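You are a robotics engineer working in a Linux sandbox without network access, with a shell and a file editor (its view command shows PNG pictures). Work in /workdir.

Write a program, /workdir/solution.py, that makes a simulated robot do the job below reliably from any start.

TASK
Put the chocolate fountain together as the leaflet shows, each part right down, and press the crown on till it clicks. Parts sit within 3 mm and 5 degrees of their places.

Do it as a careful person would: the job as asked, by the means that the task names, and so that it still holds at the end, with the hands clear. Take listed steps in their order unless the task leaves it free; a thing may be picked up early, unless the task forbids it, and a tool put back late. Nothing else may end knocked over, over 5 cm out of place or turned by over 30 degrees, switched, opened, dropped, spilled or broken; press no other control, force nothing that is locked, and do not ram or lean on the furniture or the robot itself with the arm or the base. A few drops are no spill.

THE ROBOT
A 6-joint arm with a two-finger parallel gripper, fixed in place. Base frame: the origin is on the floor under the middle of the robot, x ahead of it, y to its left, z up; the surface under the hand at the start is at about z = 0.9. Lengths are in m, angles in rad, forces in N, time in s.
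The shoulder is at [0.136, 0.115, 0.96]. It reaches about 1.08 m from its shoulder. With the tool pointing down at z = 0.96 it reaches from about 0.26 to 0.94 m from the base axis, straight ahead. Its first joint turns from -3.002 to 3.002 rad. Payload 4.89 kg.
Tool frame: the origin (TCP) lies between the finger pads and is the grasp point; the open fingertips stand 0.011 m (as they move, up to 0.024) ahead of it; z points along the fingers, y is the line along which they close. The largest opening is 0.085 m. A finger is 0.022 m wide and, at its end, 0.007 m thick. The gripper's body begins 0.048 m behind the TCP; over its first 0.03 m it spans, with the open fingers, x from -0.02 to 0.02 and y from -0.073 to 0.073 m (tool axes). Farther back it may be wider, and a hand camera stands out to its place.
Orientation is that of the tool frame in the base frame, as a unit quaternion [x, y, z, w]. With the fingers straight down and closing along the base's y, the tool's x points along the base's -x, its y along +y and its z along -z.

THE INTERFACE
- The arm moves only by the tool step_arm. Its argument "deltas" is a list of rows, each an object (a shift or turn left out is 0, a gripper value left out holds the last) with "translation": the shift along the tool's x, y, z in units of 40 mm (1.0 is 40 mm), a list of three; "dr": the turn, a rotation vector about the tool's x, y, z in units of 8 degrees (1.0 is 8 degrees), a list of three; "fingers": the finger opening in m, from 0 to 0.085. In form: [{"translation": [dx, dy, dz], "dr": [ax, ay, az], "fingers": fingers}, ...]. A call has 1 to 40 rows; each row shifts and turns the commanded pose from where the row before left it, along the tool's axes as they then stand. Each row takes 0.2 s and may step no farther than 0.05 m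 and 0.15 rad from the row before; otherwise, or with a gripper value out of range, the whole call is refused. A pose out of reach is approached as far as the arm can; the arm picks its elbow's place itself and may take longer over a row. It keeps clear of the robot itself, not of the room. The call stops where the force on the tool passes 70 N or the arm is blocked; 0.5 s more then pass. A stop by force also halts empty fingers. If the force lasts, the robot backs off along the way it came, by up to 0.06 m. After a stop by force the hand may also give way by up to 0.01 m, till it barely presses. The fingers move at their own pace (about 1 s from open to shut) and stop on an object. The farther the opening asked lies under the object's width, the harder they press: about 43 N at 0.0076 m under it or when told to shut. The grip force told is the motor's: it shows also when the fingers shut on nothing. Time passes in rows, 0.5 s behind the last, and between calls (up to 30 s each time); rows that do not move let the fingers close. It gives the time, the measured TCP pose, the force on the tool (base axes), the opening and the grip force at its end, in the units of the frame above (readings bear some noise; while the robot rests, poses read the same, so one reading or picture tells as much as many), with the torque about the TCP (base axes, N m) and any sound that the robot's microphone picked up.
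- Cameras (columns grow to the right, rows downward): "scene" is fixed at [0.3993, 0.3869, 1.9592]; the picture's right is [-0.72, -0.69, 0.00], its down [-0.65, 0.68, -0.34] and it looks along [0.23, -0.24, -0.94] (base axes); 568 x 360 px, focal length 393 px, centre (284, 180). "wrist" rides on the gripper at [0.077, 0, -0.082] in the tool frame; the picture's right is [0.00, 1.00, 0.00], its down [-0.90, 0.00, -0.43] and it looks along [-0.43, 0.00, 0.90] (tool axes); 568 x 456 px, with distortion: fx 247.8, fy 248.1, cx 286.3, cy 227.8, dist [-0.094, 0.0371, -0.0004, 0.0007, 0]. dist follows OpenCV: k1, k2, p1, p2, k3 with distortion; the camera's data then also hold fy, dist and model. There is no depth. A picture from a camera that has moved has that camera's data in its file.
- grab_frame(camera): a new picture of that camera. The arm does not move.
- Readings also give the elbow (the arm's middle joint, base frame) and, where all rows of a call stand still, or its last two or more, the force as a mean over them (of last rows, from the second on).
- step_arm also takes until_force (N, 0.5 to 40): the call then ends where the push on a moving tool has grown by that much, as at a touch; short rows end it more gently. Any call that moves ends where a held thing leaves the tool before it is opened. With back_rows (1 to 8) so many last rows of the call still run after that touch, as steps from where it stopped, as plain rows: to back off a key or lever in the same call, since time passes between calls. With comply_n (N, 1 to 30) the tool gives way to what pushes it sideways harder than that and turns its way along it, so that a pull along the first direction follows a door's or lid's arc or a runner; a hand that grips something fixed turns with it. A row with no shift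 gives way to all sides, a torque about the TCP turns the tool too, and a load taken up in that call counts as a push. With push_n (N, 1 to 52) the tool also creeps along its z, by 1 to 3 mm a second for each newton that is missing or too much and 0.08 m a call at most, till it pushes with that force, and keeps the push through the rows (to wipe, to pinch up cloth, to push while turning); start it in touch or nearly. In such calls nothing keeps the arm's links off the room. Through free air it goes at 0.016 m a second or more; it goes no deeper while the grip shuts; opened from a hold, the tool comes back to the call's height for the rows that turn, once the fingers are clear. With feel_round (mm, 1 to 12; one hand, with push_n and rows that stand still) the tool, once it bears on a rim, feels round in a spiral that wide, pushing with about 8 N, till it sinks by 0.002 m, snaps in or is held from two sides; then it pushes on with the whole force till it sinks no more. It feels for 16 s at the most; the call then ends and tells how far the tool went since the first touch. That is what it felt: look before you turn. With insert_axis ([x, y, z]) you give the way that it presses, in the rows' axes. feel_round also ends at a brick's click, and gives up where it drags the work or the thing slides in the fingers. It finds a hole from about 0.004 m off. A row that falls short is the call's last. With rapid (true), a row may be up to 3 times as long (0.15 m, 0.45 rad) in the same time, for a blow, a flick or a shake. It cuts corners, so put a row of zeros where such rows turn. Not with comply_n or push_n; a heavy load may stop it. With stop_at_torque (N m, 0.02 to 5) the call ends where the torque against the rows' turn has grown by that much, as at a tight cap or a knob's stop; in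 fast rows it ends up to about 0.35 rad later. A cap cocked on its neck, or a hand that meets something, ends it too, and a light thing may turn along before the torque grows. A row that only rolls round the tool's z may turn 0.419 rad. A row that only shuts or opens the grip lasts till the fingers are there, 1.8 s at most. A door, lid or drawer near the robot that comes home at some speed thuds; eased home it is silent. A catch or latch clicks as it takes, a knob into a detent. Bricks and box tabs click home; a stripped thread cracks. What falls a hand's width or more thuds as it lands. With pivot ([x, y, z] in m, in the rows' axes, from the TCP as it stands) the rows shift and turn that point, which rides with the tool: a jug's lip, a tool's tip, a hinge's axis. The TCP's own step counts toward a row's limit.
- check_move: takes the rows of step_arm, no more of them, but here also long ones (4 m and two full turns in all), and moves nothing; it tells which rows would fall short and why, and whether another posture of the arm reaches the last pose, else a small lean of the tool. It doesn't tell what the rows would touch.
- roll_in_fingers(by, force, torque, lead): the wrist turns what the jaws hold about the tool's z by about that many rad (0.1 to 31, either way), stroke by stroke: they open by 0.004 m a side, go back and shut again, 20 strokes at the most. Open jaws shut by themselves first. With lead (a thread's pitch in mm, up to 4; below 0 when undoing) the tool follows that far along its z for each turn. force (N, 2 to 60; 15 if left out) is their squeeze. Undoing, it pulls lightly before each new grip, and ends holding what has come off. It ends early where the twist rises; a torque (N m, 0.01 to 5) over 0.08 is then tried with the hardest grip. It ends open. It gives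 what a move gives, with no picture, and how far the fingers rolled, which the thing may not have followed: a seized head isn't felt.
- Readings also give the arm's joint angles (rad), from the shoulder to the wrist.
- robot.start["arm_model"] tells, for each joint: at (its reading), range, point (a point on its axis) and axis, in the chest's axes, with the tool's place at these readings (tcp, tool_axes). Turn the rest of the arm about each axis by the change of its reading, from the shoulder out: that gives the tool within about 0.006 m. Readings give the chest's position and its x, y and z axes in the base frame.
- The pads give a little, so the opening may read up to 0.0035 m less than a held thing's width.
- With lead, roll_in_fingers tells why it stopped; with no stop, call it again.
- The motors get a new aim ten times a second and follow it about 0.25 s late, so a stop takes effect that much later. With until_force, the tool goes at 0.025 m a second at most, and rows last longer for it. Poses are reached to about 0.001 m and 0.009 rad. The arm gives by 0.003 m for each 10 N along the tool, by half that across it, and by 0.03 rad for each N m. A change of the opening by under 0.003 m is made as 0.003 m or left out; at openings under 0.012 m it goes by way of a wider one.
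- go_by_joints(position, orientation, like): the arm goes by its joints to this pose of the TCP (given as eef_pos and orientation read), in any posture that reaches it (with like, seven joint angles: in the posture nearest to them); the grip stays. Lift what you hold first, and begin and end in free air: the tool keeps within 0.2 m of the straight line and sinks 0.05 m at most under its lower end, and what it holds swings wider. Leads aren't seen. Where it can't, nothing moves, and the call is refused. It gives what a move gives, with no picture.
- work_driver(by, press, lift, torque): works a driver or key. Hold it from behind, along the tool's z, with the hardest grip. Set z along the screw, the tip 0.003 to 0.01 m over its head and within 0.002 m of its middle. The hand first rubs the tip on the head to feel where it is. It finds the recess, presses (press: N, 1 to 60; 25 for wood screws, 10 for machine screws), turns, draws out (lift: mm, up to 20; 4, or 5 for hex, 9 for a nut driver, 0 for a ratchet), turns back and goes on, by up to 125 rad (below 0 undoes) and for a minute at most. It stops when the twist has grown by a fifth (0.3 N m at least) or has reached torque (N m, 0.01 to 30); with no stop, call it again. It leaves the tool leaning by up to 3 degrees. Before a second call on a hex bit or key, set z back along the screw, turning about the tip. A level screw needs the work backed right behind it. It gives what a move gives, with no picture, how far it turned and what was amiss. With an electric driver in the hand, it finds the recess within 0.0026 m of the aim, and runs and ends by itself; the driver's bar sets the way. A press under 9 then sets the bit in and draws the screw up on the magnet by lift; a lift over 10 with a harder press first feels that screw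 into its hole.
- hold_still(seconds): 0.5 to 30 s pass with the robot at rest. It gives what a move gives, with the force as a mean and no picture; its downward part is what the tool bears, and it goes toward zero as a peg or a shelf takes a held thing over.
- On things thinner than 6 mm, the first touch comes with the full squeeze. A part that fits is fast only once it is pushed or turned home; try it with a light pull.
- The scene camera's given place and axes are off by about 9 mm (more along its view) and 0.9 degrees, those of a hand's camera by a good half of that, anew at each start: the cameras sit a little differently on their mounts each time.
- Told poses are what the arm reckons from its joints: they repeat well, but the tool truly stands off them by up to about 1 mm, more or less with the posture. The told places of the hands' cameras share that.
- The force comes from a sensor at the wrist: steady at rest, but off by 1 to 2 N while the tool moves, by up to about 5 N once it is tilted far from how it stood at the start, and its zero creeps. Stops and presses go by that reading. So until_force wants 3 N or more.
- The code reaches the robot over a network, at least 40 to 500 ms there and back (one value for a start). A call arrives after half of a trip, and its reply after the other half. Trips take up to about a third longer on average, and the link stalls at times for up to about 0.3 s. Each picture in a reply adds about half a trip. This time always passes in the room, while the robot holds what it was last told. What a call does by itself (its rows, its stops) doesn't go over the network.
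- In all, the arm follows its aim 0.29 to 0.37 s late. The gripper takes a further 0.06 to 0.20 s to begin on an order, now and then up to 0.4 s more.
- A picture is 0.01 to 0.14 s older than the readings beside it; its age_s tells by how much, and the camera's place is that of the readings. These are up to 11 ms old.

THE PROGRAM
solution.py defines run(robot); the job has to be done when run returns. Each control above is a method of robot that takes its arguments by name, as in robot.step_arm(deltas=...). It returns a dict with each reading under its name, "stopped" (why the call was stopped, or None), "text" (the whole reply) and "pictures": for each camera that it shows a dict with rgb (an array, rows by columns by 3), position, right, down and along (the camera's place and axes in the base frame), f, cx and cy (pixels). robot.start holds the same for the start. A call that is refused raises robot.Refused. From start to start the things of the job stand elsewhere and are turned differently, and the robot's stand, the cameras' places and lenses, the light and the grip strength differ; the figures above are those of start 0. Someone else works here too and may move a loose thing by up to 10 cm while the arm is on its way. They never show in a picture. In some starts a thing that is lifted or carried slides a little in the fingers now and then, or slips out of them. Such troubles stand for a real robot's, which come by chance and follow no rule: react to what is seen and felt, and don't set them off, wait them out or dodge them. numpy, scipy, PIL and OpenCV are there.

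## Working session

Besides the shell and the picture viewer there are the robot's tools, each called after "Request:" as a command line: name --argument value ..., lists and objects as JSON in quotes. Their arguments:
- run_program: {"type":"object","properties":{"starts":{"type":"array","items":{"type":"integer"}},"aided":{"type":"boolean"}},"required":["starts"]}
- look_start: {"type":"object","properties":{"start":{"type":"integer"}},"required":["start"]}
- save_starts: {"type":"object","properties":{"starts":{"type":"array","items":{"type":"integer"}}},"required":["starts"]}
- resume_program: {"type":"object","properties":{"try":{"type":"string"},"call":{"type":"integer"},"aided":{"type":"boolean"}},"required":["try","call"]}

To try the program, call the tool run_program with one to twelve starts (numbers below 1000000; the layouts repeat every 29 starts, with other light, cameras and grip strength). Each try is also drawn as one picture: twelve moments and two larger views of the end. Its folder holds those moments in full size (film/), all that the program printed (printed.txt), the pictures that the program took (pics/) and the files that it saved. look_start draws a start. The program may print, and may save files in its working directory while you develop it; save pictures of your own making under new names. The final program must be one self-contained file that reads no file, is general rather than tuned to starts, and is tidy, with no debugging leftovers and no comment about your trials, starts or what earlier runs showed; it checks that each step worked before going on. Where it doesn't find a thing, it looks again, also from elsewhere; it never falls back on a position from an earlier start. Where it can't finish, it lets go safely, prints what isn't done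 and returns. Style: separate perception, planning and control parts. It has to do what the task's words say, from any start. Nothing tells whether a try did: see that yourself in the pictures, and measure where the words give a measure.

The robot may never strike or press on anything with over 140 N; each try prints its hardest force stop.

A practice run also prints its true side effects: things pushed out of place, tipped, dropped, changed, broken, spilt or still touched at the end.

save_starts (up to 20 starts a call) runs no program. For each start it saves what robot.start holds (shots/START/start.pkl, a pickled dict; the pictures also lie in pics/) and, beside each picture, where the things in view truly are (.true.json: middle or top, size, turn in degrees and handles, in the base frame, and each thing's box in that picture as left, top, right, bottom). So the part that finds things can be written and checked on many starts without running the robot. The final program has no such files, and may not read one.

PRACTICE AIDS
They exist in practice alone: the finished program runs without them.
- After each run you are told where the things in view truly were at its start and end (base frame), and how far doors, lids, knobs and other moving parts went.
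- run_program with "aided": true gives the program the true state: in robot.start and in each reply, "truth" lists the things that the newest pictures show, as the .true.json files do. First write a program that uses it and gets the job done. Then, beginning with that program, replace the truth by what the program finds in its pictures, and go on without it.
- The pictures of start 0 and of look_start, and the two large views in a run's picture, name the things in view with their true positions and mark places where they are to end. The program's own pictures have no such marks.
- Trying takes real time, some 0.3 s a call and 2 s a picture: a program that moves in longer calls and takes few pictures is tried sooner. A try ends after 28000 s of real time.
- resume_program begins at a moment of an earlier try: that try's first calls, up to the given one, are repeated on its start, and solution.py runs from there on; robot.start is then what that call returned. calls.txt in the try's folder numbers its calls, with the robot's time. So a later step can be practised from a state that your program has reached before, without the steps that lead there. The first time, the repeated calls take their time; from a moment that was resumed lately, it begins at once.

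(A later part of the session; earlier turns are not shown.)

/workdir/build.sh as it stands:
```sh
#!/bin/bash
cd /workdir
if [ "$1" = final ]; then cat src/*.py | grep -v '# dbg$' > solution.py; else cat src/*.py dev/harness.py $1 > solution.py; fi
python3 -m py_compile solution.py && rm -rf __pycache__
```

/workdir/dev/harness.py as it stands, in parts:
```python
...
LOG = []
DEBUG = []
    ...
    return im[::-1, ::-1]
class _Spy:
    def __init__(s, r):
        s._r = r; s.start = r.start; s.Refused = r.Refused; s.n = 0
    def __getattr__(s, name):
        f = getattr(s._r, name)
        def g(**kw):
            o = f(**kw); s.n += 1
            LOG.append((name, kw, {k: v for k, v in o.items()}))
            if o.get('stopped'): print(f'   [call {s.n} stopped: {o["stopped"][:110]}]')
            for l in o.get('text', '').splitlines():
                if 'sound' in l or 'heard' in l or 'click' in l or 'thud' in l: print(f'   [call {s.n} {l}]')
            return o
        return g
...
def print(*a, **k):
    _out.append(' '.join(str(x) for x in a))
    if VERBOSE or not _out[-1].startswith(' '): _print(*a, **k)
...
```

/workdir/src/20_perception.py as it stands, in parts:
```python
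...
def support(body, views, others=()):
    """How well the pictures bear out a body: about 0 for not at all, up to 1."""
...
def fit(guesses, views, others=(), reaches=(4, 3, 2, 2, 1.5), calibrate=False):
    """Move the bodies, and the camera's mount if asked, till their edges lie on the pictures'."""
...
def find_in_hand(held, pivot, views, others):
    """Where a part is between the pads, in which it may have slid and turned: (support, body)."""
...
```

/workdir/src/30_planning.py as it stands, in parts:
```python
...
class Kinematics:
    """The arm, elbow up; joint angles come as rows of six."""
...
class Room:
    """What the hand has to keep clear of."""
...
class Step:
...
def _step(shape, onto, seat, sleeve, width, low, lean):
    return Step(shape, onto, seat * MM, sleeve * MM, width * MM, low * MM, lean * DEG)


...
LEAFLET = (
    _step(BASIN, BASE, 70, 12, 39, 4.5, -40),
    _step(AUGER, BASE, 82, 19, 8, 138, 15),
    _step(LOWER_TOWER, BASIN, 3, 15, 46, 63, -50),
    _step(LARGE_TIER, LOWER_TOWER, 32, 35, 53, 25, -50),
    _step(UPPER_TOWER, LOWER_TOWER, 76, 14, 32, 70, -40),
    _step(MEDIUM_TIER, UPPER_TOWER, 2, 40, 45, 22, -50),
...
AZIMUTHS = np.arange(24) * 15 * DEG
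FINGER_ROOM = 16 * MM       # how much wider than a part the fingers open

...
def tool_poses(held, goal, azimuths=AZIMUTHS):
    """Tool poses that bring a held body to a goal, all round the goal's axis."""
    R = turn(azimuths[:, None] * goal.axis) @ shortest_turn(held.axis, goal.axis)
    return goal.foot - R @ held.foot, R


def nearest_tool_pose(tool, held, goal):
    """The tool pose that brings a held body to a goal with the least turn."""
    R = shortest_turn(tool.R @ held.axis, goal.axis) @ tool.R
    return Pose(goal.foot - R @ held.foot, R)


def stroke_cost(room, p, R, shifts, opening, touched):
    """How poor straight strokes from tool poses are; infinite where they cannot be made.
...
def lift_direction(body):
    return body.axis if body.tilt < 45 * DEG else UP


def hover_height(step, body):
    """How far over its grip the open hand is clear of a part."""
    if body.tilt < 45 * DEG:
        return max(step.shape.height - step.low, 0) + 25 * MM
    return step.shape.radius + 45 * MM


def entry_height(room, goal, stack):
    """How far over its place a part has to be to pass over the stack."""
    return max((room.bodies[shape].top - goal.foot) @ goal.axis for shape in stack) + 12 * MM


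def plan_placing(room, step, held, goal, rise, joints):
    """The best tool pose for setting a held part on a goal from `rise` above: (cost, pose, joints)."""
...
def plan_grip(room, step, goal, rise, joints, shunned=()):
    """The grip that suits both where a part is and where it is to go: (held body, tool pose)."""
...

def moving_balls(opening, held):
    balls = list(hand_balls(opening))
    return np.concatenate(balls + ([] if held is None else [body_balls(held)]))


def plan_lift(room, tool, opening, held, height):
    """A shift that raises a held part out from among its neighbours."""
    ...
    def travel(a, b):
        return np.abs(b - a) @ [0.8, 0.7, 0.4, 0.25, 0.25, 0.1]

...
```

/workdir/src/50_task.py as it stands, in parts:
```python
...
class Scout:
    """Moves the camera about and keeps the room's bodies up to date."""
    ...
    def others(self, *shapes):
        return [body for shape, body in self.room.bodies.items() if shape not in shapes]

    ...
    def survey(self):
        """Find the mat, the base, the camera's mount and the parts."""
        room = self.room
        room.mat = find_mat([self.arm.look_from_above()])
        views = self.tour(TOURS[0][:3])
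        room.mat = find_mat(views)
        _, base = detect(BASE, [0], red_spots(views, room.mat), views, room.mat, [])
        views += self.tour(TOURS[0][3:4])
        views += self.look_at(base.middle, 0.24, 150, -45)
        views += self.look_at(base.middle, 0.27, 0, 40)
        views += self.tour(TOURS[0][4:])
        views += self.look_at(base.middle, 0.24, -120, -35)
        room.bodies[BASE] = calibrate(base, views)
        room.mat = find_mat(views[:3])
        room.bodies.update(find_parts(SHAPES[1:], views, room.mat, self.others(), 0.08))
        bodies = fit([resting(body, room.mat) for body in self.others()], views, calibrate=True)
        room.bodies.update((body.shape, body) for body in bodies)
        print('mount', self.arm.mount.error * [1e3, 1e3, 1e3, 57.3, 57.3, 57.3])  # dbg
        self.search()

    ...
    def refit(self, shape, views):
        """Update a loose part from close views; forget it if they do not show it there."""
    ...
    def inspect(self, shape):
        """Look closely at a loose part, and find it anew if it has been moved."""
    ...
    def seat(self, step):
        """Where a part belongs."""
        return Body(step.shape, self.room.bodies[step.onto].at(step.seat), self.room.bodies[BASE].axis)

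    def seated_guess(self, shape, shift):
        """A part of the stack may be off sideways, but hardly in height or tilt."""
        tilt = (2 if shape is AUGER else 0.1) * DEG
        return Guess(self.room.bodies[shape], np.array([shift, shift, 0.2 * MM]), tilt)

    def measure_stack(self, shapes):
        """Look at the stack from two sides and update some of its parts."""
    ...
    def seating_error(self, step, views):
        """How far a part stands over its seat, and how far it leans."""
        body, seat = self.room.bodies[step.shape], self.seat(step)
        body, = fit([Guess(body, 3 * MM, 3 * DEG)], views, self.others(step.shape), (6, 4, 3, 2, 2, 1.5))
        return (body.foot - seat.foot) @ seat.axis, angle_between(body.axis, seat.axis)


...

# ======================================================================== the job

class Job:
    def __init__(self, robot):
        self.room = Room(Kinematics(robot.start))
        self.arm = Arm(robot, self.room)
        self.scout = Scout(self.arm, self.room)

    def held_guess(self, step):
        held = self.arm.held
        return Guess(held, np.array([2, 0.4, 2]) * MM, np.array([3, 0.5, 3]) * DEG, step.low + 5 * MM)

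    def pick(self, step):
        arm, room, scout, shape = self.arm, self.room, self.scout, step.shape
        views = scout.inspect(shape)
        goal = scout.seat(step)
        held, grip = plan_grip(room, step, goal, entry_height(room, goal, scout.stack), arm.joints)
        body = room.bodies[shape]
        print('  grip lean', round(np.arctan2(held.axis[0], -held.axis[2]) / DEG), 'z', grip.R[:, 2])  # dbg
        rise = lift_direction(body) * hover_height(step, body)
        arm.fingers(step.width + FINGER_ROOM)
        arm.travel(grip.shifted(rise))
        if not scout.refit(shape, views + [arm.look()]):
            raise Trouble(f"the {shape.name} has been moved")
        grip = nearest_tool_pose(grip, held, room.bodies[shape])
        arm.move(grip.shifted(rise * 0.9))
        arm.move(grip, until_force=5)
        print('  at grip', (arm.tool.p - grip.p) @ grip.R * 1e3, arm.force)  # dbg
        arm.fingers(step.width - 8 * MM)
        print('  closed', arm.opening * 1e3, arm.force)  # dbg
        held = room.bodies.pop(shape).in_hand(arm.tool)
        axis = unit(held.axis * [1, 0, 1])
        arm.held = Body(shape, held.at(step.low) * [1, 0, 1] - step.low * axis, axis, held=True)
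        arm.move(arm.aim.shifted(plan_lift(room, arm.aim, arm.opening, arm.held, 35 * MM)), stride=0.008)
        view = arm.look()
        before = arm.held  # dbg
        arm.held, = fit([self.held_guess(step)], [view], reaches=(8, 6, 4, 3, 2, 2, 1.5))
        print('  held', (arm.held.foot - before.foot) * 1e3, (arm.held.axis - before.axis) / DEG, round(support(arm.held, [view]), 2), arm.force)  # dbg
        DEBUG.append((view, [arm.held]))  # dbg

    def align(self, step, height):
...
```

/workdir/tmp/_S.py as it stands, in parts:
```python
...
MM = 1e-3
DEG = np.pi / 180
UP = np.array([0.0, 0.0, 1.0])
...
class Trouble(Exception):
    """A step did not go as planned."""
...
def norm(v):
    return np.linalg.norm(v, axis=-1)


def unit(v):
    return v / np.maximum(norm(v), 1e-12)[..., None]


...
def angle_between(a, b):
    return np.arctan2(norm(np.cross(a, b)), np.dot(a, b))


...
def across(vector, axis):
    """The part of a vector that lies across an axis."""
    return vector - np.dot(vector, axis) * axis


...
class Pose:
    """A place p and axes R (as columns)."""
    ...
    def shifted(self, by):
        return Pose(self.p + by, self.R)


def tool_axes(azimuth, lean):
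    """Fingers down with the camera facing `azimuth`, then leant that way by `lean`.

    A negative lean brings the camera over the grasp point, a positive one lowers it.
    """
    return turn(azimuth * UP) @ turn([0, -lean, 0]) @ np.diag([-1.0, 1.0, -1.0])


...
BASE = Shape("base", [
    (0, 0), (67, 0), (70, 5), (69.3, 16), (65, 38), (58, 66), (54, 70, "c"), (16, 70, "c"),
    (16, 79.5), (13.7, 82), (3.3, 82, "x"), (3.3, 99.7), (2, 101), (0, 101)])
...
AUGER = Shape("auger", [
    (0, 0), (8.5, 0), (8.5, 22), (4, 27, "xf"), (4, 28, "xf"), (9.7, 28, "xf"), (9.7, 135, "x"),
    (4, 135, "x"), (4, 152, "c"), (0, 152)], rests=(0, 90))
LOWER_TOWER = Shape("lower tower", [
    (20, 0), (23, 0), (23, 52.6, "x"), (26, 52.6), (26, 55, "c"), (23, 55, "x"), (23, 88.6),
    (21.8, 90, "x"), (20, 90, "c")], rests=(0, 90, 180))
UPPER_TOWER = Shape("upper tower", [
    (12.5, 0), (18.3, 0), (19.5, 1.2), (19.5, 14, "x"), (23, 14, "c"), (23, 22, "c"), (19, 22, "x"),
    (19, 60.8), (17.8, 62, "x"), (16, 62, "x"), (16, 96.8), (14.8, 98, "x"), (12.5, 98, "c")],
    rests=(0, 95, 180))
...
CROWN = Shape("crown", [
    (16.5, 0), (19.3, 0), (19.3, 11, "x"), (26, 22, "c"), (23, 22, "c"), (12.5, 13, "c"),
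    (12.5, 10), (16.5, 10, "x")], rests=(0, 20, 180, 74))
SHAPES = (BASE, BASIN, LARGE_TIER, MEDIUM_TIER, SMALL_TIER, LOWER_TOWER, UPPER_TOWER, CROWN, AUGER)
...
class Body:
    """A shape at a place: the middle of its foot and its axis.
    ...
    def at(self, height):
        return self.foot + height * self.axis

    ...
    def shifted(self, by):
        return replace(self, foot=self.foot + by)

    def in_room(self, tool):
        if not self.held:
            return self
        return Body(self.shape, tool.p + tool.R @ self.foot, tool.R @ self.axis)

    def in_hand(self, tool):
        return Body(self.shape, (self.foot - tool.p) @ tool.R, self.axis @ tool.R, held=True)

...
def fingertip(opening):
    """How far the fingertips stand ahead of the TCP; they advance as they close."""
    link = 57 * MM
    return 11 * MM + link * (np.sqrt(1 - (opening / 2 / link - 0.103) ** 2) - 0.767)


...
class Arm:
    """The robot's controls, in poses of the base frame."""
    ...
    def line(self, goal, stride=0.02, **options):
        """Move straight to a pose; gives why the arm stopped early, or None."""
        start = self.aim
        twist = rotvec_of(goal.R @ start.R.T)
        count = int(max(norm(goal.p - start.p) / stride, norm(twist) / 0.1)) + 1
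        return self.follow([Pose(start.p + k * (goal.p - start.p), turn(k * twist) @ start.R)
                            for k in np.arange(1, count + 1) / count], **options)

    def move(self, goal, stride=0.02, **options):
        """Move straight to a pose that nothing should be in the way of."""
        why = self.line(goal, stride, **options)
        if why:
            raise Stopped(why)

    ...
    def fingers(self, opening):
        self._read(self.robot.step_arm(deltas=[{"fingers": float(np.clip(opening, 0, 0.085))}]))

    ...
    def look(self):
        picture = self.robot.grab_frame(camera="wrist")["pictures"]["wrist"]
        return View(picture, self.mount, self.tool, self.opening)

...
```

```bash
cd /workdir; python3 - <<'E'
p='src/50_task.py';s=open(p).read()
s=s[:s.index('# ======================================================================== the job')]
s+='''# ======================================================================== the job

class Job:
    def __init__(self, robot):
        self.room = Room(Kinematics(robot.start))
        self.arm = Arm(robot, self.room)
        self.scout = Scout(self.arm, self.room)
        self.shunned = {shape: [] for shape in SHAPES}

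    # -------------------------------------------------------------------- handling

    def grip(self, step, held, pose, rise):
        """From `rise` above, take a part with the fingers round it as planned."""
        arm, shape = self.arm, step.shape
        pose = nearest_tool_pose(pose, held, self.room.bodies[shape])
        arm.move(pose.shifted(rise * 0.9))
        arm.move(pose, until_force=5)
        print('  at grip', (arm.tool.p - pose.p) @ pose.R * 1e3, arm.force)  # dbg
        arm.fingers(0)
        print('  closed', round(arm.opening * 1e3, 1), arm.force)  # dbg
        if abs(arm.opening - step.width + 1.5 * MM) > 4 * MM:
            raise Trouble(f"the fingers missed the {shape.name}")
        held = self.room.bodies.pop(shape).in_hand(arm.tool)
        axis = unit(held.axis * [1, 0, 1])
        arm.held = Body(shape, held.at(step.low) * [1, 0, 1] - step.low * axis, axis, held=True)

    def check_hold(self, step):
        """See where the held part is between the pads; gives the view."""
        arm = self.arm
        if arm.opening < 4 * MM:
            raise Trouble(f"the {step.shape.name} slipped out")
        view = arm.look()
        score, held = find_in_hand(arm.held, step.low + 5 * MM, [view], self.scout.others())
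        print('  held', (held.middle - arm.held.middle) * 1e3, round(angle_between(held.axis, arm.held.axis) / DEG, 1), round(score, 2), 'open', round(arm.opening * 1e3, 1), truth_error(held.in_room(arm.tool)))  # dbg
        DEBUG.append((view, [held, *[self.room.bodies[s] for s in self.scout.stack if s in self.room.bodies]]))  # dbg
        arm.held = held
        return view

    def pick(self, step):
        arm, room, scout, shape = self.arm, self.room, self.scout, step.shape
        views = scout.inspect(shape)
        goal = scout.seat(step)
        held, pose = plan_grip(room, step, goal, entry_height(room, goal, scout.stack), arm.joints, self.shunned[shape])
        print('  grip lean', round(np.arctan2(-held.axis[0], -held.axis[2]) / DEG), 'z', pose.R[:, 2])  # dbg
        rise = lift_direction(room.bodies[shape]) * hover_height(step, room.bodies[shape])
        arm.fingers(step.width + FINGER_ROOM)
        arm.travel(pose.shifted(rise))
        if not scout.refit(shape, views + [arm.look()]):
            raise Trouble(f"the {shape.name} has been moved")
        self.grip(step, held, pose, rise)
        arm.move(arm.aim.shifted(plan_lift(room, arm.aim, arm.opening, arm.held, 30 * MM)), stride=0.008)
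        self.check_hold(step)

    def lower(self, goal, height, **options):
        """Bring the held part to a height over a goal, allowing for how the arm lags its aim."""
        arm = self.arm
        lag = across(arm.held.in_room(arm.aim).foot - arm.held.in_room(arm.tool).foot, goal.axis)
        lag *= min(1.0, 1.5 * MM / max(norm(lag), 1e-9))
        why = arm.line(nearest_tool_pose(arm.aim, arm.held, goal).shifted(height * goal.axis + lag), **options)
        print('  lower', round(height * 1e3), 'lag', lag[:2] * 1e3, 'err', (arm.held.in_room(arm.tool).foot - goal.at(height)) * 1e3, arm.force)  # dbg
        return why

    def height_over(self, goal):
        return (self.arm.held.in_room(self.arm.tool).foot - goal.foot) @ goal.axis

    def set_on(self, step):
        arm, room, scout = self.arm, self.room, self.scout
        goal = scout.seat(step)
        rise = entry_height(room, goal, scout.stack)
        cost, pose, _ = plan_placing(room, step, arm.held, goal, rise, arm.joints)
        print('  place cost', round(cost, 2), 'z', pose.R[:, 2])  # dbg
        if not np.isfinite(cost):
            raise Trouble(f"the {step.shape.name} cannot be set on as it is held")
        arm.travel(pose.shifted(rise * goal.axis))
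        self.check_hold(step)
        rise_now = max(self.height_over(goal), step.sleeve + 8 * MM)
        self.lower(goal, rise_now - 2 * MM)
        for attempt in range(3):
            if self.lower(goal, step.sleeve + 5 * MM, until_force=4):
                raise Trouble(f"the {step.shape.name} met something")
            view = self.check_hold(step)
            onto, = fit([scout.seated_guess(step.onto, 1 * MM)], [view], [arm.held, *scout.others()], (3, 2, 2, 1.5))  # dbg
            print('  onto now', (onto.top - room.bodies[step.onto].top) * 1e3, round(support(onto, [view], [arm.held, *scout.others()]), 2), truth_error(room.bodies[step.onto]))  # dbg
            self.lower(goal, step.sleeve + 2 * MM, until_force=4)
            self.lower(goal, -4 * MM, until_force=6)
            self.check_hold(step)
            print('  height', round(self.height_over(goal) * 1e3, 1), 'tilt', round(angle_between(arm.held.in_room(arm.tool).axis, goal.axis) / DEG, 1))  # dbg
            if self.height_over(goal) < (step.sleeve if step.shape is CROWN else 3.5 * MM):
                break
            arm.move(arm.aim.shifted((step.sleeve + 10 * MM - self.height_over(goal)) * goal.axis), stride=0.005)
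        else:
            raise Trouble(f"the {step.shape.name} does not go down")
        room.bodies[step.shape] = goal
        scout.stack.append(step.shape)
        arm.fingers(step.width + FINGER_ROOM)
        arm.held = None
        arm.move(arm.aim.shifted((entry_height(room, goal, scout.stack) - step.low + 10 * MM) * goal.axis))
        arm.fingers(0.085)
        views = scout.measure_stack({step.shape, step.onto})
        print('  seating', np.array(scout.seating_error(step, views)) * [1e3, 57.3], truth_error(room.bodies[step.shape]))  # dbg
        DEBUG.append((views[0], [room.bodies[s] for s in scout.stack]))  # dbg

    def press_crown(self):
        arm, room = self.arm, self.room
        crown = room.bodies[CROWN]
        pose = plan_press(room, crown, arm.joints)
        arm.fingers(PRESS_OPENING)
        arm.travel(pose.shifted(25 * MM * crown.axis))
        arm.line(pose.shifted(-12 * MM * crown.axis), until_force=4)
        print('  touch', (arm.tool.p - pose.p) * 1e3, arm.force, pose.R[:, 2])  # dbg
        give = pose.R @ np.diag([0.15, 0.15, 0.3]) @ pose.R.T * MM
        for _ in range(14):
            arm.move(arm.aim.shifted(-give @ crown.axis * 5))
            print('  press', (arm.tool.p - pose.p) * 1e3, arm.force, arm.opening)  # dbg
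            if arm.force @ crown.axis > 50:
                break
        arm.move(pose.shifted(30 * MM * crown.axis))
        arm.fingers(0.085)
        views = self.scout.measure_stack({CROWN, UPPER_TOWER})
        print('  seating', np.array(self.scout.seating_error(LEAFLET[-1], views)) * [1e3, 57.3], truth_error(room.bodies[CROWN]))  # dbg
        DEBUG.append((views[0], [room.bodies[s] for s in self.scout.stack]))  # dbg

    def recover(self):
        arm = self.arm
        if arm.held is not None and arm.opening > 4 * MM:
            raise SystemExit("holding")
        arm.held = None
        arm.fingers(max(arm.opening + FINGER_ROOM, 0.04))
        arm.move(arm.aim.shifted(0.06 * UP))
        arm.fingers(0.085)

    def do(self):
        self.scout.survey()
        troubles = 0
        while troubles < 4 and len(self.scout.stack) < len(SHAPES):
            step = LEAFLET[len(self.scout.stack) - 1]
            print(' ' + step.shape.name)  # dbg
            try:
                self.pick(step)
                self.set_on(step)
            except Trouble as trouble:
                print(f"{step.shape.name}: {trouble}")
                troubles += 1
                self.recover()
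        if CROWN in self.scout.stack:
            self.press_crown()


def run(robot):
    Job(robot).do()
'''
open(p,'w').write(s)
p='src/30_planning.py';s=open(p).read()
s=s.replace("_step(AUGER, BASE, 82, 19, 8, 138, 15)","_step(AUGER, BASE, 82, 19, 19.4, 98, 15)").replace("_step(UPPER_TOWER, LOWER_TOWER, 76, 14, 32, 70, -40)","_step(UPPER_TOWER, LOWER_TOWER, 76, 14, 32, 65, -40)")
s=s.replace('''def moving_balls(''','''def plan_press(room, crown, joints):
    """A tool pose, as upright as the reach allows, with both fingertips on the crown's rim."""
    for lean in np.arange(0, 46, 5) * DEG:
        R = tool_axes(0, lean)
        edge = np.array([11 * MM if lean else 0, 0, fingertip(PRESS_OPENING)])
        p, R = tool_poses(Body(CROWN, np.zeros(3), UP).in_hand(Pose(CROWN.height * UP - R @ edge, R)), crown)
        cost, ends = stroke_cost(room, p, R, [-0.02 * crown.axis * 0, 0.03 * crown.axis], PRESS_OPENING, (CROWN,))
        if cost.min() < 1:
            best = np.argmin(cost + 0.1 * np.nan_to_num(np.abs(ends - joints).sum(-1)))
            return Pose(p[best], R[best])
    raise Trouble("the crown is out of reach")


def moving_balls(''')
s=s.replace('''FINGER_ROOM = 16''','''PRESS_OPENING = 40 * MM     # puts the fingertips on the crown's rim
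FINGER_ROOM = 16''')
open(p,'w').write(s)
p='dev/harness.py';s=open(p).read()
s=s.replace("class _Spy:",'''_NAMES={'base':'fountain base','basin':'fountain basin','crown':'fountain crown'}
def truth_error(body):
    for n, kw, o in LOG[::-1]:
        if n == 'grab_frame':
            for t in o.get('truth') or []:
                if t['name'] == _NAMES.get(body.shape.name, body.shape.name):
                    return f"TRUTH {(body.middle - t['centre']) * 1e3} {body.tilt / DEG:.1f}/{t['tilt']}"
            return ''
class _Spy:''')
s=s.replace("if o.get('stopped'): print(","if o.get('stopped') and 'as much as was asked' not in o['stopped']: print(").replace("f'   [call {s.n} stopped: {o[\"stopped\"][:110]}]'","f'[call {s.n} stopped: {o[\"stopped\"][:110]}]'").replace("print(f'   [call {s.n} {l}]')","print(f'[call {s.n} {l}]')")
open(p,'w').write(s)
E
sed -i "s/print('mount'/print(' mount'/" src/50_task.py; ./build.sh
```

```text
(no output)
```

Request:
run_program --starts '[4,3,10]' --aided true

```text
start 4: the program crashed; ended at 101 s after 53 calls; force stops 0; side effects: fountain basin is still touched; picture: runs/010_start4/film.png
truly, at the start (base frame, m): fountain base middle [0.713, 0.249, 0.958], turned -90.0 degrees; fountain basin middle [0.731, 0.628, 0.925], turned -64.0 degrees; auger middle [0.829, 0.1, 0.984], turned -90.0 degrees; lower tower middle [0.648, 0.129, 0.953], turned 31.0 degrees; upper tower middle [0.629, 0.469, 0.957], turned 170.0 degrees; large tier middle [0.838, -0.064, 0.925], turned 90.0 degrees; medium tier middle [0.68, -0.067, 0.924], turned 136.0 degrees; small tier middle [0.657, 0.389, 0.922], turned -90.0 degrees; fountain crown middle [0.847, 0.381, 0.919], turned 178.0 degrees
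truly, at the end (base frame, m): fountain base middle [0.713, 0.248, 0.958], turned -90.0 degrees; fountain basin middle [0.714, 0.249, 1.018], turned -91.0 degrees; auger middle [0.829, 0.097, 0.984], turned -90.0 degrees; lower tower middle [0.648, 0.128, 0.953], turned 31.0 degrees; upper tower middle [0.629, 0.468, 0.957], turned 170.0 degrees; large tier middle [0.838, -0.065, 0.925], turned 90.0 degrees; medium tier middle [0.68, -0.068, 0.924], turned 136.0 degrees; small tier middle [0.657, 0.388, 0.922], turned -90.0 degrees; fountain crown middle [0.847, 0.38, 0.919], turned 178.0 degrees; blue draining board middle [0.758, 0.247, 0.912], turned -90.0 degrees; fountain leaflet middle [1.04, 0.35, 1.033], turned -90.0 degrees; washed lettuce heart middle [1.088, 0.087, 0.916], turned 102.0 degrees
basin: the basin does not go down
cpu 19
holding

start 3: the program crashed; ended at 190 s after 99 calls; force stops 0; side effects: fountain lower tower is still touched; picture: runs/010_start3/film.png
truly, at the start (base frame, m): fountain base middle [0.724, 0.236, 0.958], turned 82.0 degrees; fountain basin middle [0.78, 0.583, 0.925], turned 5.0 degrees; auger middle [0.785, 0.12, 0.984], turned -90.0 degrees; lower tower middle [0.711, 0.097, 0.953], turned 7.0 degrees; upper tower middle [0.581, 0.526, 0.957], turned 95.0 degrees; large tier middle [0.769, -0.069, 0.925], turned -89.0 degrees; medium tier middle [0.592, -0.022, 0.924], turned 75.0 degrees; small tier middle [0.615, 0.41, 0.922], turned -90.0 degrees; fountain crown middle [0.596, 0.608, 0.919], turned -119.0 degrees
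truly, at the end (base frame, m): fountain base middle [0.724, 0.236, 0.958], turned 82.0 degrees; fountain basin middle [0.724, 0.237, 0.995], turned -6.0 degrees; auger middle [0.724, 0.236, 1.066], turned -74.0 degrees; lower tower middle [0.724, 0.235, 1.051], turned 9.0 degrees; upper tower middle [0.581, 0.526, 0.957], turned 95.0 degrees; large tier middle [0.769, -0.069, 0.925], turned -89.0 degrees; medium tier middle [0.592, -0.022, 0.924], turned 75.0 degrees; small tier middle [0.615, 0.41, 0.922], turned -90.0 degrees; fountain crown middle [0.596, 0.608, 0.919], turned -119.0 degrees; blue draining board middle [0.715, 0.27, 0.912], turned -90.0 degrees; fountain leaflet middle [0.99, 0.35, 1.033], turned -90.0 degrees; washed lettuce heart middle [1.038, 0.087, 0.916], turned 102.0 degrees
truly, parts that move: salad spinner lid turns from 0 (shut) to 100 (open) degrees: -0 at the start, -0 to -0 on the way, -0 at the end; salad spinner crank turns from 0 (shut) to 360 (open) degrees: 0 at the start, 0 to 0 on the way, 0 at the end; spinner basket turns from 0 (shut) to 360 (open) degrees: 0 at the start, 0 to 0 on the way, 0 at the end
lower tower: the lower tower does not go down
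cpu 51
holding

start 10: the program crashed; ended at 436 s after 240 calls; force stops 0; side effects: none; picture: runs/010_start10/film.png
truly, at the start (base frame, m): fountain base middle [0.73, 0.16, 0.958], turned 167.0 degrees; fountain basin middle [0.86, 0.44, 0.925], turned -90.0 degrees; auger middle [0.885, 0.02, 0.984], turned -90.0 degrees; lower tower middle [0.889, 0.267, 0.953], turned 109.0 degrees; upper tower middle [0.727, 0.393, 0.957], turned 16.0 degrees; large tier middle [0.83, -0.101, 0.925], turned -33.0 degrees; medium tier middle [0.648, -0.101, 0.923], turned -2.0 degrees; small tier middle [0.715, 0.31, 0.922], turned -90.0 degrees; fountain crown middle [0.728, 0.515, 0.919], turned 175.0 degrees
truly, at the end (base frame, m): fountain basin middle [0.73, 0.161, 0.995], turned -91.0 degrees; auger middle [0.73, 0.16, 1.066], turned -75.0 degrees; upper tower middle [0.73, 0.161, 1.106], turned 2.0 degrees; large tier middle [0.73, 0.161, 1.031], turned -18.0 degrees; medium tier middle [0.73, 0.162, 1.076], turned -18.0 degrees; small tier middle [0.73, 0.162, 1.117], turned -106.0 degrees; fountain crown middle [0.73, 0.161, 1.156], turned 145.0 degrees; blue draining board middle [0.815, 0.17, 0.912], turned -90.0 degrees; fountain leaflet middle [1.09, 0.25, 1.033], turned -90.0 degrees
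truly, parts that move: salad spinner lid turns from 0 (shut) to 100 (open) degrees: -0 at the start, -0 to -0 on the way, -0 at the end; salad spinner crank turns from 0 (shut) to 360 (open) degrees: 0 at the start, 0 to 0 on the way, 0 at the end; spinner basket turns from 0 (shut) to 360 (open) degrees: 0 at the start, 0 to 0 on the way, 0 at the end
[call 232 heard: snap]
[call 240 stopped: stopped in row 3: the held thing left the tool; the commanded pose is now the measured one]
cpu 36
Traceback (most recent call last):
  File "solution.py", line 1457, in run
    _real_run(_Spy(robot))
    ~~~~~~~~~^^^^^^^^^^^^^
  File "solution.py", line 1408, in run
    Job(robot).do()
    ~~~~~~~~~~~~~^^
  File "solution.py", line 1404, in do
    self.press_crown()
    ~~~~~~~~~~~~~~~~^^
  File "solution.py", line 1375, in press_crown
    arm.move(pose.shifted(30 * MM * crown.axis))
    ~~~~~~~~^^^^^^^^^^^^^^^^^^^^^^^^^^^^^^^^^^^^
  File "solution.py", line 1101, in move
    raise Stopped(why)
<run_path>.Stopped: stopped in row 3: the held thing left the tool; the commanded pose is now the measured one
```

```bash
cd /workdir; grep -v detect runs/010_start4/dbg.txt | cut -c1-150; grep -v detect runs/010_start3/dbg.txt | cut -c1-150
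```

```text
 mount [-1.93 -1.99 -6.76 -0.57  0.09  0.27]
 basin
  refit basin 0.88 [ 0.15  0.19 -0.49] 0.3
  grip lean -35 z [ 0.55 -0.14 -0.82]
  refit basin 0.87 [-0.39 -0.32 -0.33] 1.2
  at grip [-0.85  0.32 -0.65] [-0.2  1.3  0.5]
  closed 38.0 [-0.34  1.35  0.81]
  held [-1.35  0.01 -1.35] 1.1 0.86 open 38.3 TRUTH [-0.44  0.31 -0.71] 1.2/1
  place cost 0.86 z [ 0.39 -0.39 -0.83]
  held [-0.77 -0.18  0.01] 0.2 0.93 open 38.3 TRUTH [-0.23  0.58 -0.75] 0.2/0
  lower 41 lag [ 0.15 -0.02] err [-0.15 -0.62  0.29] [-0.2  0.3 -0.3]
  lower 17 lag [0.3 0.6] err [0.35 0.47 0.28] [-1.2 -0.2 -0.4]
  held [0.13 0.11 0.11] 0.2 0.88 open 38.3 TRUTH [-0.31  0.3  -0.38] 0.3/0
  onto now [ 0.87 -0.35 -0.  ] 0.31 TRUTH [0.3  2.   0.37] 0.0/0
  lower 14 lag [-0.04  0.14] err [ 0.55 -0.16  0.65] [-0.1 -0.2 -1.1]
  lower -4 lag [-0.59  0.3 ] err [-0.78 -1.22 10.36] [-2.  -3.2 -2.5]
  held [-0.25  0.14 -0.76] 2.6 0.89 open 37.7 TRUTH [-1.    0.28 -0.78] 2.9/3
  height 6.9 tilt 2.9
  lower 17 lag [-1.09 -1.03] err [0.07 0.31 1.55] [-0.3 -0.1 -0.5]
  held [-0.2  -0.21  0.31] 0.1 0.89 open 37.7 TRUTH [-0.59  0.23 -0.45] 0.7/1
  onto now [ 0.5  -0.27 -0.  ] 0.24 TRUTH [0.3  2.   0.37] 0.0/0
  lower 14 lag [-0.98 -1.13] err [0.2  0.33 0.99] [-0.3  0.1 -1.1]
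  lower -4 lag [-0.94 -1.17] err [ 0.4  -0.38 12.79] [ 0.3 -0.1 -1.3]
  held [ 0.24  0.27 -0.12] 0.1 0.9 open 37.7 TRUTH [-0.48  0.13 -0.62] 0.5/1
  height 9.0 tilt 0.5
  lower 17 lag [ 0.1  -0.81] err [ 0.19 -0.21  0.32] [-0.1  0.  -1.1]
  held [-3.79 -0.2   5.12] 1.2 0.85 open 37.7 TRUTH [-0.78  0.42 -0.65] 1.2/0
  onto now [ 0.75 -0.13 -0.  ] 0.3 TRUTH [0.3  2.   0.37] 0.0/0
  lower 14 lag [-0.08 -0.58] err [ 0.06 -0.33  0.54] [ 0.8 -0.1 -1.7]
  lower -4 lag [-0.14 -0.26] err [-0.14 -0.62 11.74] [ 0.1 -0.4 -1.6]
  held [ 0.36 -0.05 -0.22] 0.6 0.91 open 37.7 TRUTH [-0.65  0.27 -0.53] 0.6/1
  height 8.1 tilt 0.7
basin: the basin does not go down
 mount [2.44 5.75 8.87 0.25 0.46 0.05]
 basin
  refit basin 0.84 [ 0.6   0.73 -0.11] 0.0
  grip lean -35 z [-0.    0.57 -0.82]
  refit basin 0.76 [-0.01 -0.31 -0.09] 0.1
  at grip [ 0.67 -0.73  0.23] [-0.7 -0.1 -1.4]
  closed 38.8 [-0.73 -0.11 -1.18]
  held [-0.61  0.46 -0.04] 0.2 0.77 open 38.8 TRUTH [ 0.46 -1.08 -0.88] 0.2/0
  place cost 0.58 z [ 0.15  0.55 -0.82]
  held [-1.16 -0.02 -0.6 ] 0.2 0.71 open 38.4 TRUTH [-0.02 -0.62 -0.75] 0.1/0
  lower 41 lag [-0.33 -0.26] err [0.13 0.05 0.8 ] [-0.2 -0.2 -3.2]
  lower 17 lag [-0.46 -0.31] err [0.58 0.45 0.65] [-0.8 -0.7 -3.6]
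  held [ 0.26 -0.2   0.14] 0.1 0.71 open 38.4 TRUTH [ 0.45 -0.9  -0.92] 0.3/0
  onto now [ 0.17  0.12 -0.  ] 0.31 TRUTH [-0.08  0.26  0.4 ] 0.1/0
  lower 14 lag [-1.04 -0.76] err [-0.24 -0.35  1.18] [-0.5  0.1 -3.3]
  lower -4 lag [-0.79 -0.41] err [-0.26 -0.31  3.49] [-0.7 -0.7 -1.1]
  held [-0.07  0.04 -0.18] 0.2 0.79 open 38.4 TRUTH [-0.33 -1.15 -0.  ] 0.1/0
  height -0.4 tilt 0.3
  stack base [0.19 0.18 0.09] off base [0.4 0.2] 0.43
  stack basin [-0.01  0.86 -0.12] off base [0.21 0.88] 0.74
  seating [-0.36  0.47] TRUTH [-0.01  0.08  0.28] 0.2/0
 auger
  refit auger 0.68 [ 0.26 -0.17  0.06] 0.3
  grip lean 15 z [ 0.26  0.06 -0.96]
  refit auger 0.79 [-0.14 -0.14  0.  ] 0.3
  at grip [-0.11  0.1   0.41] [0.4 0.2 0.3]
  closed 19.6 [0.27 0.06 0.2 ]
  held [-0.69  0.1   0.87] 0.6 0.72 open 19.6 TRUTH [ 0.96  0.23 -0.86] 0.3/0
  place cost 0.05 z [ 0.23  0.13 -0.96]
  held [-0.67  0.01  0.59] 0.6 0.56 open 19.6 TRUTH [ 0.96  0.31 -1.54] 1.0/1
  lower 32 lag [-0.53 -0.93] err [ 0.81 -0.67 -0.35] [ 0.4  0.2 -0.7]
  lower 24 lag [-1.35 -0.26] err [ 0.03 -0.14 -0.05] [ 0.1 -0.1 -0.7]
  held [-0.39  0.12  0.37] 0.4 0.59 open 19.6 TRUTH [ 1.63  0.46 -1.32] 0.4/1
  onto now [ 0.33 -0.18  0.  ] 0.0 TRUTH [0.11 0.45 0.48] 0.1/0
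  lower 21 lag [-1.38 -0.11] err [-1.18  0.12  0.29] [ 0.3 -0.7 -0.4]
  lower -4 lag [-0.2  -0.24] err [0.48 0.27 2.72] [-0.3  0.3  0.1]
  held [ 1.64  0.   -0.06] 1.5 0.61 open 19.6 TRUTH [ 0.62  0.71 -1.7 ] 1.7/1
  height -1.7 tilt 1.6
  stack auger [-0.97 -0.36 -0.11] off base [-0.48 -0.32] 0.75
  stack base [ 0.14 -0.34  0.  ] off base [ 0.35 -0.32] 0.29
  seating [-0.8   0.28] TRUTH [-0.19  0.2  -0.12] 0.2/0
 lower tower
  refit lower tower 0.7 [ 0.26 -0.16  0.12] 0.0
  grip lean -50 z [ 0.    0.77 -0.64]
  refit lower tower 0.82 [-0.02 -0.16 -0.13] 0.0
  at grip [0.09 1.07 0.09] [-0.5 -0.6 -1.5]
  closed 45.6 [-0.44 -0.81 -1.45]
  held [-0.06  0.51  0.42] 0.4 0.7 open 45.6 TRUTH [ 0.61 -0.79 -0.76] 0.3/0
  place cost 0.08 z [-0.    0.77 -0.64]
  held [-0.16 -0.49  0.16] 0.5 0.84 open 45.6 TRUTH [ 0.2  -0.4  -0.08] 0.5/0
  lower 171 lag [-0.3   0.66] err [-0.26  0.65 -0.7 ] [-1.  -0.7 -3.1]
  lower 20 lag [-0.05  0.01] err [ 0.46 -0.92 -0.06] [-0.3 -0.6 -2.7]
  held [-0.07 -0.02  3.  ] 2.8 0.75 open 45.6 TRUTH [-0.49  1.33 -3.25] 2.9/0
  onto now [-0.2  -1.15 -0.13] 0.78 TRUTH [-0.01  0.08  0.28] 0.2/0
  lower 17 lag [-0.5   0.93] err [0.83 0.39 0.23] [-1.  -0.2 -3.1]
  lower -4 lag [-1.33  0.54] err [ 0.99  0.21 17.24] [-0.8  0.  -1.7]
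  held [ 1.98 -0.08 -0.43] 2.0 0.7 open 45.6 TRUTH [-0.28  3.27 -1.24] 2.0/3
  height 15.0 tilt 2.1
  lower 20 lag [0.84 0.06] err [ 0.23 -0.54  0.39] [-0.7 -0.3 -2. ]
  held [ 6.77 -0.05  9.21] 15.1 0.79 open 45.6 TRUTH [ 0.27 13.95 -2.54] 14.9/5
  onto now [-0.19 -1.02 -0.07] 0.8 TRUTH [-0.01  0.08  0.28] 0.2/0
  lower 17 lag [0.64 0.6 ] err [-0.42 14.91  1.29] [-1.1 -0.5 -2.6]
  lower -4 lag [0. 0.] err [ 0.68 11.68 16.76] [-0.5  0.3 -1.2]
  held [ -7.73  -0.01 -12.04] 16.9 0.8 open 45.2 TRUTH [-0.   -2.68  0.32] 10.5/7
  height 18.3 tilt 10.5
  lower 20 lag [0.37 0.15] err [0.52 0.23 0.31] [-0.5  0.5 -2.4]
  held [ 3.49 -0.32  3.48] 6.8 0.7 open 45.2 TRUTH [0.17 2.   0.29] 7.1/4
  onto now [ 0.12 -1.34 -0.09] 0.77 TRUTH [-0.01  0.08  0.28] 0.2/0
  lower 17 lag [-0.14 -0.08] err [-0.68 -0.08 -0.06] [-0.6 -0.2 -2.1]
  lower -4 lag [0.54 0.01] err [-0.61 -0.37 20.04] [-0.1 -0.4 -0.9]
  held [-0.61 -0.04 -0.05] 0.6 0.75 open 45.2 TRUTH [-0.5   0.92 -0.55] 0.4/3
  height 15.7 tilt 0.3
lower tower: the lower tower does not go down
```

```bash
cd /workdir; grep -v "detect\|refit\|place cost\|at grip" runs/010_start10/dbg.txt | cut -c1-130
```

```text
 mount [ 4.38 -1.52 -4.13  0.33  0.04 -0.13]
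 basin
  grip lean -40 z [-0.    0.64 -0.77]
  closed 38.7 [-1.23 -0.23  0.73]
  held [-0.54  1.02 -0.08] 0.3 0.88 open 38.7 TRUTH [ 0.6  -0.47 -0.74] 0.2/0
  held [-0.2  -0.45  0.2 ] 0.1 0.89 open 38.7 TRUTH [ 0.36 -0.59 -1.01] 0.2/0
  lower 41 lag [-0.18  0.55] err [0.29 0.07 0.3 ] [-1.6 -0.1 -1.4]
  lower 17 lag [-0.47  0.49] err [-0.13 -0.15  0.28] [-1.2 -0.4 -1.2]
  held [ 0.04 -0.04 -0.05] 0.1 0.82 open 38.7 TRUTH [ 0.46 -1.09 -1.25] 0.1/0
  onto now [ 0.09 -0.46 -0.  ] 0.55 TRUTH [0.66 0.06 0.41] 0.1/0
  lower 14 lag [-0.34  0.64] err [-0.11  0.08  0.64] [-1.1 -0.1 -1.1]
  lower -4 lag [-0.23  0.56] err [-0.08 -0.38  3.15] [-1.5 -0.5  0.4]
  held [ 0.42  0.34 -0.08] 0.1 0.89 open 38.7 TRUTH [ 0.92 -1.11 -1.11] 0.1/0
  height -0.5 tilt 0.0
  stack base [ 0.43 -0.1  -0.06] off base [ 0.33 -0.19] 0.71
  stack basin [ 0.35  0.8  -0.55] off base [0.25 0.71] 0.89
  seating [-0.62  0.35] TRUTH [ 0.94 -0.21 -0.14] 0.1/0
 auger
  grip lean 15 z [ 0.27  0.   -0.96]
  closed 20.4 [-0.36 -0.17  0.29]
  held [-0.59 -0.05  0.61] 0.1 0.72 open 20.4 TRUTH [ 0.73 -0.56 -0.84] 0.3/0
  held [ 0.06 -0.23  0.19] 0.4 0.54 open 20.4 TRUTH [ 0.87  0.07 -0.43] 0.1/0
  lower 33 lag [-0.19 -0.47] err [-0.21 -0.35 -0.17] [-0.4 -0.1  0.2]
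  lower 24 lag [ 0.02 -0.12] err [ 0.27  0.54 -0.05] [-0.6 -0.1  0.4]
  held [-0.24 -0.02  0.02] 0.1 0.5 open 20.4 TRUTH [ 1.17  0.25 -1.15] 0.3/0
  onto now [-0.11  0.28 -0.  ] 0.19 TRUTH [ 1.12 -0.05  0.35] 0.1/0
  lower 21 lag [-0.25 -0.66] err [-0.4  -0.18 -0.3 ] [-0.3 -0.1  0. ]
  lower -4 lag [ 0.15 -0.48] err [0.32 0.21 3.32] [-0.7  0.   0.8]
  held [ 0.55  0.24 -0.07] 0.8 0.55 open 20.4 TRUTH [ 0.26 -0.24 -0.91] 0.3/0
  height -0.8 tilt 0.4
  stack auger [ 0.05  0.77 -0.12] off base [-0.32  0.6 ] 0.71
  stack base [0.34 0.13 0.  ] off base [0.18 0.05] 0.33
  seating [-0.97  0.21] TRUTH [ 0.93  0.37 -0.27] 0.2/0
 lower tower
  grip lean -50 z [-0.    0.77 -0.64]
  closed 44.9 [-1.85 -0.21  0.78]
  held [-0.51  0.67 -0.14] 0.4 0.93 open 44.9 TRUTH [ 0.92 -1.39 -0.54] 0.3/0
  held [0.01 0.03 0.29] 0.0 0.82 open 44.9 TRUTH [ 1.21 -0.58 -0.45] 0.1/0
  lower 171 lag [0.46 0.54] err [ 0.77 -0.01 -0.1 ] [-1.8  0.  -0.1]
  lower 20 lag [-0.31  0.55] err [-0.17 -0.22  0.29] [-1.5 -0.4  0.2]
  held [-0.15  0.14 -0.05] 0.2 0.74 open 44.9 TRUTH [ 0.85 -0.51 -0.43] 0.2/0
  onto now [-0.07 -0.94 -0.27] 0.74 TRUTH [ 0.94 -0.21 -0.14] 0.1/0
  lower 17 lag [-0.14  0.77] err [ 0.64  0.63 -0.19] [-1.7 -0.2  0.1]
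  lower -4 lag [-0.78  0.15] err [-0.02  0.19  3.84] [-1.5  0.2  1.4]
  held [-0.06  0.09 -0.29] 0.4 0.74 open 44.9 TRUTH [ 0.78 -0.49 -0.66] 0.2/0
  height -0.0 tilt 0.2
  stack basin [ 0.13  0.33 -0.05] off base [-0.44  1.03] 0.9
  stack lower tower [-0.39  0.14  0.37] off base [-1.13  0.73] 0.7
  seating [0.84 0.09] TRUTH [ 0.46 -0.14 -0.27] 0.1/0
 large tier
  grip lean -50 z [ 0.2   0.74 -0.64]
  closed 51.6 [-2.06 -0.5   0.71]
  held [ 0.47  0.93 -0.77] 2.1 0.85 open 51.6 TRUTH [ 0.17 -1.    0.29] 2.1/0
  held [-0.73  0.19  0.57] 2.4 0.85 open 51.6 TRUTH [ 1.07 -0.96 -0.21] 2.3/2
  lower 138 lag [ 0.46 -0.25] err [-0.12 -0.61 -0.45] [-1.6 -0.3  0.2]
  lower 40 lag [0.58 0.36] err [ 0.23  0.32 -0.58] [-1.8 -0.6 -0.2]
  held [ 0.73 -0.48  0.27] 0.2 0.85 open 51.6 TRUTH [ 1.12 -0.2   0.03] 0.1/0
  onto now [ 0.16 -0.45  0.05] 0.69 TRUTH [ 0.46 -0.14 -0.27] 0.1/0
  lower 37 lag [0.36 0.04] err [-0.22 -0.21 -0.1 ] [-1.8 -0.4  0.2]
  lower -4 lag [0.58 0.25] err [-0.32  0.12  5.31] [-1.7 -0.3  1.7]
  held [-0.7   0.31  0.32] 0.4 0.86 open 51.6 TRUTH [ 0.47 -0.28 -1.2 ] 0.6/0
  height 0.6 tilt 0.5
  stack lower tower [-0.05 -0.2   0.28] off base [-1.18  0.53] 0.78
  stack large tier [-0.08  0.24  0.63] off base [-1.2   0.96] 0.81
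  seating [1.27 0.12] TRUTH [ 1.37  0.09 -0.14] 0.1/0
 upper tower
  grip lean -40 z [ 0.46 -0.45 -0.77]
  closed 31.6 [0.3  0.27 1.17]
  held [-0.68 -0.37  0.99] 0.2 0.88 open 31.6 TRUTH [ 0.43  0.34 -1.14] 0.1/0
  held [-0.13  0.2  -0.4 ] 0.1 0.72 open 31.6 TRUTH [ 0.52  0.23 -1.1 ] 0.3/0
  lower 95 lag [-0.93 -0.29] err [-0.18 -0.17 -0.21] [0.8 0.8 0.3]
  lower 19 lag [-0.75 -0.12] err [ 0.1  -0.23 -0.12] [0.8 0.3 0.4]
  held [ 0.17 -0.01  0.2 ] 0.1 0.75 open 31.6 TRUTH [ 0.48  0.26 -1.16] 0.1/0
  onto now [0. 0. 0.] 0.0 TRUTH [ 0.39 -0.34  0.01] 0.0/0
  lower 16 lag [-0.85  0.11] err [-0.26 -0.24  0.34] [1.  0.4 0. ]
  lower -4 lag [-0.59  0.34] err [0.46 0.01 2.95] [1.4 0.3 1.8]
  held [-0.96  0.42 -0.61] 1.0 0.74 open 31.6 TRUTH [-0.27  0.57 -1.21] 0.7/0
  height -1.2 tilt 0.8
  stack upper tower [0.62 0.28 0.12] off base [-0.7   0.75] 0.63
  stack lower tower [-0.45  0.22 -0.  ] off base [-1.63  0.75] 0.49
  seating [0.09 0.19] TRUTH [ 0.93 -0.11  0.13] 0.1/0
 medium tier
  grip lean -50 z [-0.3   0.65 -0.7 ]
  closed 44.9 [-0.98 -0.48  0.77]
  held [-0.05  0.57 -0.1 ] 0.1 0.83 open 44.9 TRUTH [ 1.2  -0.44 -0.57] 8.1/8
  held [0.51 0.53 0.15] 0.8 0.79 open 44.9 TRUTH [ 0.88 -0.28  0.03] 0.8/1
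  lower 106 lag [ 0.37 -0.33] err [0.47 0.21 0.1 ] [-1.5 -0.8 -0.2]
  lower 45 lag [-0.1  -0.53] err [-0.43 -0.03 -0.08] [-1.3 -0.6 -0.1]
  held [-0.24 -0.41 -0.39] 0.2 0.83 open 44.9 TRUTH [ 1.19 -0.73  0.12] 0.2/0
  onto now [ 0.42 -0.8  -0.07] 0.68 TRUTH [ 0.93 -0.11  0.13] 0.1/0
  lower 42 lag [ 0.33 -0.51] err [-0.11  0.08 -0.21] [-1.  -0.8  0. ]
  lower -4 lag [ 0.44 -0.58] err [-0.2  -0.23  4.89] [-0.8 -0.2  1.7]
  held [0.27 0.19 0.06] 0.6 0.61 open 44.9 TRUTH [ 0.9  -1.06  0.19] 0.6/0
  height 1.1 tilt 0.7
  stack upper tower [-0.39  0.36  0.06] off base [-1.09  1.11] 0.77
  stack medium tier [-0.36  0.65  0.34] off base [-0.93  1.44] 0.68
  seating [1.24 0.54] TRUTH [ 0.63 -0.44 -0.54] 0.1/0
 small tier
  grip lean -45 z [ 0.68 -0.18 -0.71]
  closed 37.2 [-0.6  -0.45  0.98]
  held [-1.11  0.25  1.03] 0.6 0.87 open 37.2 TRUTH [ 0.05 -0.6  -1.84] 0.6/0
  held [ 0.1  -0.05 -0.22] 0.1 0.88 open 37.2 TRUTH [-0.24 -0.45 -1.01] 0.2/1
  lower 64 lag [-0.48 -0.25] err [0.31 0.13 0.8 ] [-0.3 -0.2  0.3]
  lower 41 lag [-0.79 -0.38] err [-0.63 -0.49  0.8 ] [-0.2  0.1  0.8]
  held [ 0.05 -0.26  0.16] 0.1 0.88 open 37.2 TRUTH [ 0.02 -0.09 -1.59] 0.3/1
  onto now [-0.3  -0.06 -0.08] 0.75 TRUTH [0.49 0.24 0.19] 0.1/0
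  lower 38 lag [-0.16  0.1 ] err [0.35 0.28 0.92] [ 0.2 -0.1  0.6]
  lower -4 lag [-0.51 -0.18] err [0.18 0.15 3.42] [ 0.2 -0.1  1.8]
  held [ 0.54 -0.26 -0.76] 0.2 0.86 open 37.2 TRUTH [ 0.6  -0.28 -0.97] 0.2/0
  height 0.3 tilt 0.1
  stack upper tower [-0.08 -0.08 -0.09] off base [-1.17  1.03] 0.8
  stack small tier [0.35 0.44 0.18] off base [-0.73  1.54] 0.68
  seating [0.74 0.77] TRUTH [ 0.83 -0.34 -0.13] 0.1/0
 crown
  grip lean -35 z [ 0.5  -0.29 -0.82]
  closed 51.6 [ 0.13 -0.24  0.75]
  held [0.16 0.41 0.41] 0.7 0.91 open 51.6 TRUTH [ 0.22 -0.91 -0.52] 0.7/0
  held [-0.42 -0.92 -0.4 ] 0.6 0.78 open 51.6 TRUTH [ 0.25 -0.29 -0.51] 0.4/0
  lower 19 lag [0.61 0.33] err [ 0.37 -0.16 -0.5 ] [0.8 0.6 0.7]
  lower 15 lag [0.24 0.49] err [-0.3   0.37 -0.31] [0.9 0.1 0.2]
  held [-0.48  0.36  0.15] 0.3 0.75 open 51.6 TRUTH [-0.46  0.62 -0.62] 0.3/0
  onto now [-0.44  0.4   0.  ] 0.62 TRUTH [0.4  0.15 0.1 ] 0.0/0
  lower 12 lag [0.54 0.12] err [ 0.53  0.71 -0.91] [1.  0.5 0.7]
  lower -4 lag [ 0.01 -0.59] err [-0.24  0.17  4.89] [1.  0.2 1.7]
  held [ 0.21 -0.05  0.28] 1.1 0.7 open 51.6 TRUTH [ 0.29  0.03 -0.12] 1.2/0
  height 0.8 tilt 1.1
  stack upper tower [-0.08 -0.06 -0.02] off base [-1.25  0.97] 0.41
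  stack crown [0.57 0.12 0.53] off base [-0.63  1.13] 0.76
  seating [1.54 0.41] TRUTH [ 0.92  0.26 -0.37] 0.1/0
  touch [ 0.12 -0.23  0.67] [ 0.4 -0.3  0.9] [ 0.  0. -1.]
  press [ 0.12 -0.23  0.57] [ 0.3 -0.4  4.1] 0.04
  press [ 0.02 -0.23  0.57] [ 0.4 -0.3  6.3] 0.04
  press [ 0.22 -0.53  0.37] [-0.6  0.6  9.8] 0.0404
  press [ 0.02 -0.43  0.37] [ 0.4  0.  12.1] 0.0404
  press [-0.08 -0.43  0.27] [ 0.5 -0.3 13.7] 0.0408
  press [ 0.22  0.17 -0.03] [ 0.1 -0.4 17.6] 0.0412
[call 232 heard: snap]
  press [-0.18 -0.03 -0.83] [-0.6 -0.6 18.5] 0.0412
  press [-0.78 -0.93 -0.53] [-2.4 -0.5 22.4] 0.0372
  press [-0.88 -1.03 -0.53] [-1.7  0.1 26.3] 0.0372
  press [-0.68 -0.73 -0.63] [-2.5 -1.1 28.2] 0.0376
  press [-0.88 -0.93 -0.63] [-1.7 -0.2 32.2] 0.038
  press [-0.68 -0.73 -0.73] [-2.  -0.8 34.4] 0.038
  press [-1.08 -1.13 -0.73] [-1.7 -0.5 38. ] 0.0384
  press [-0.98 -1.03 -0.83] [-2.1 -0.9 40.1] 0.0387
[call 240 stopped: stopped in row 3: the held thing left the tool; the commanded pose is now the measured one]
```

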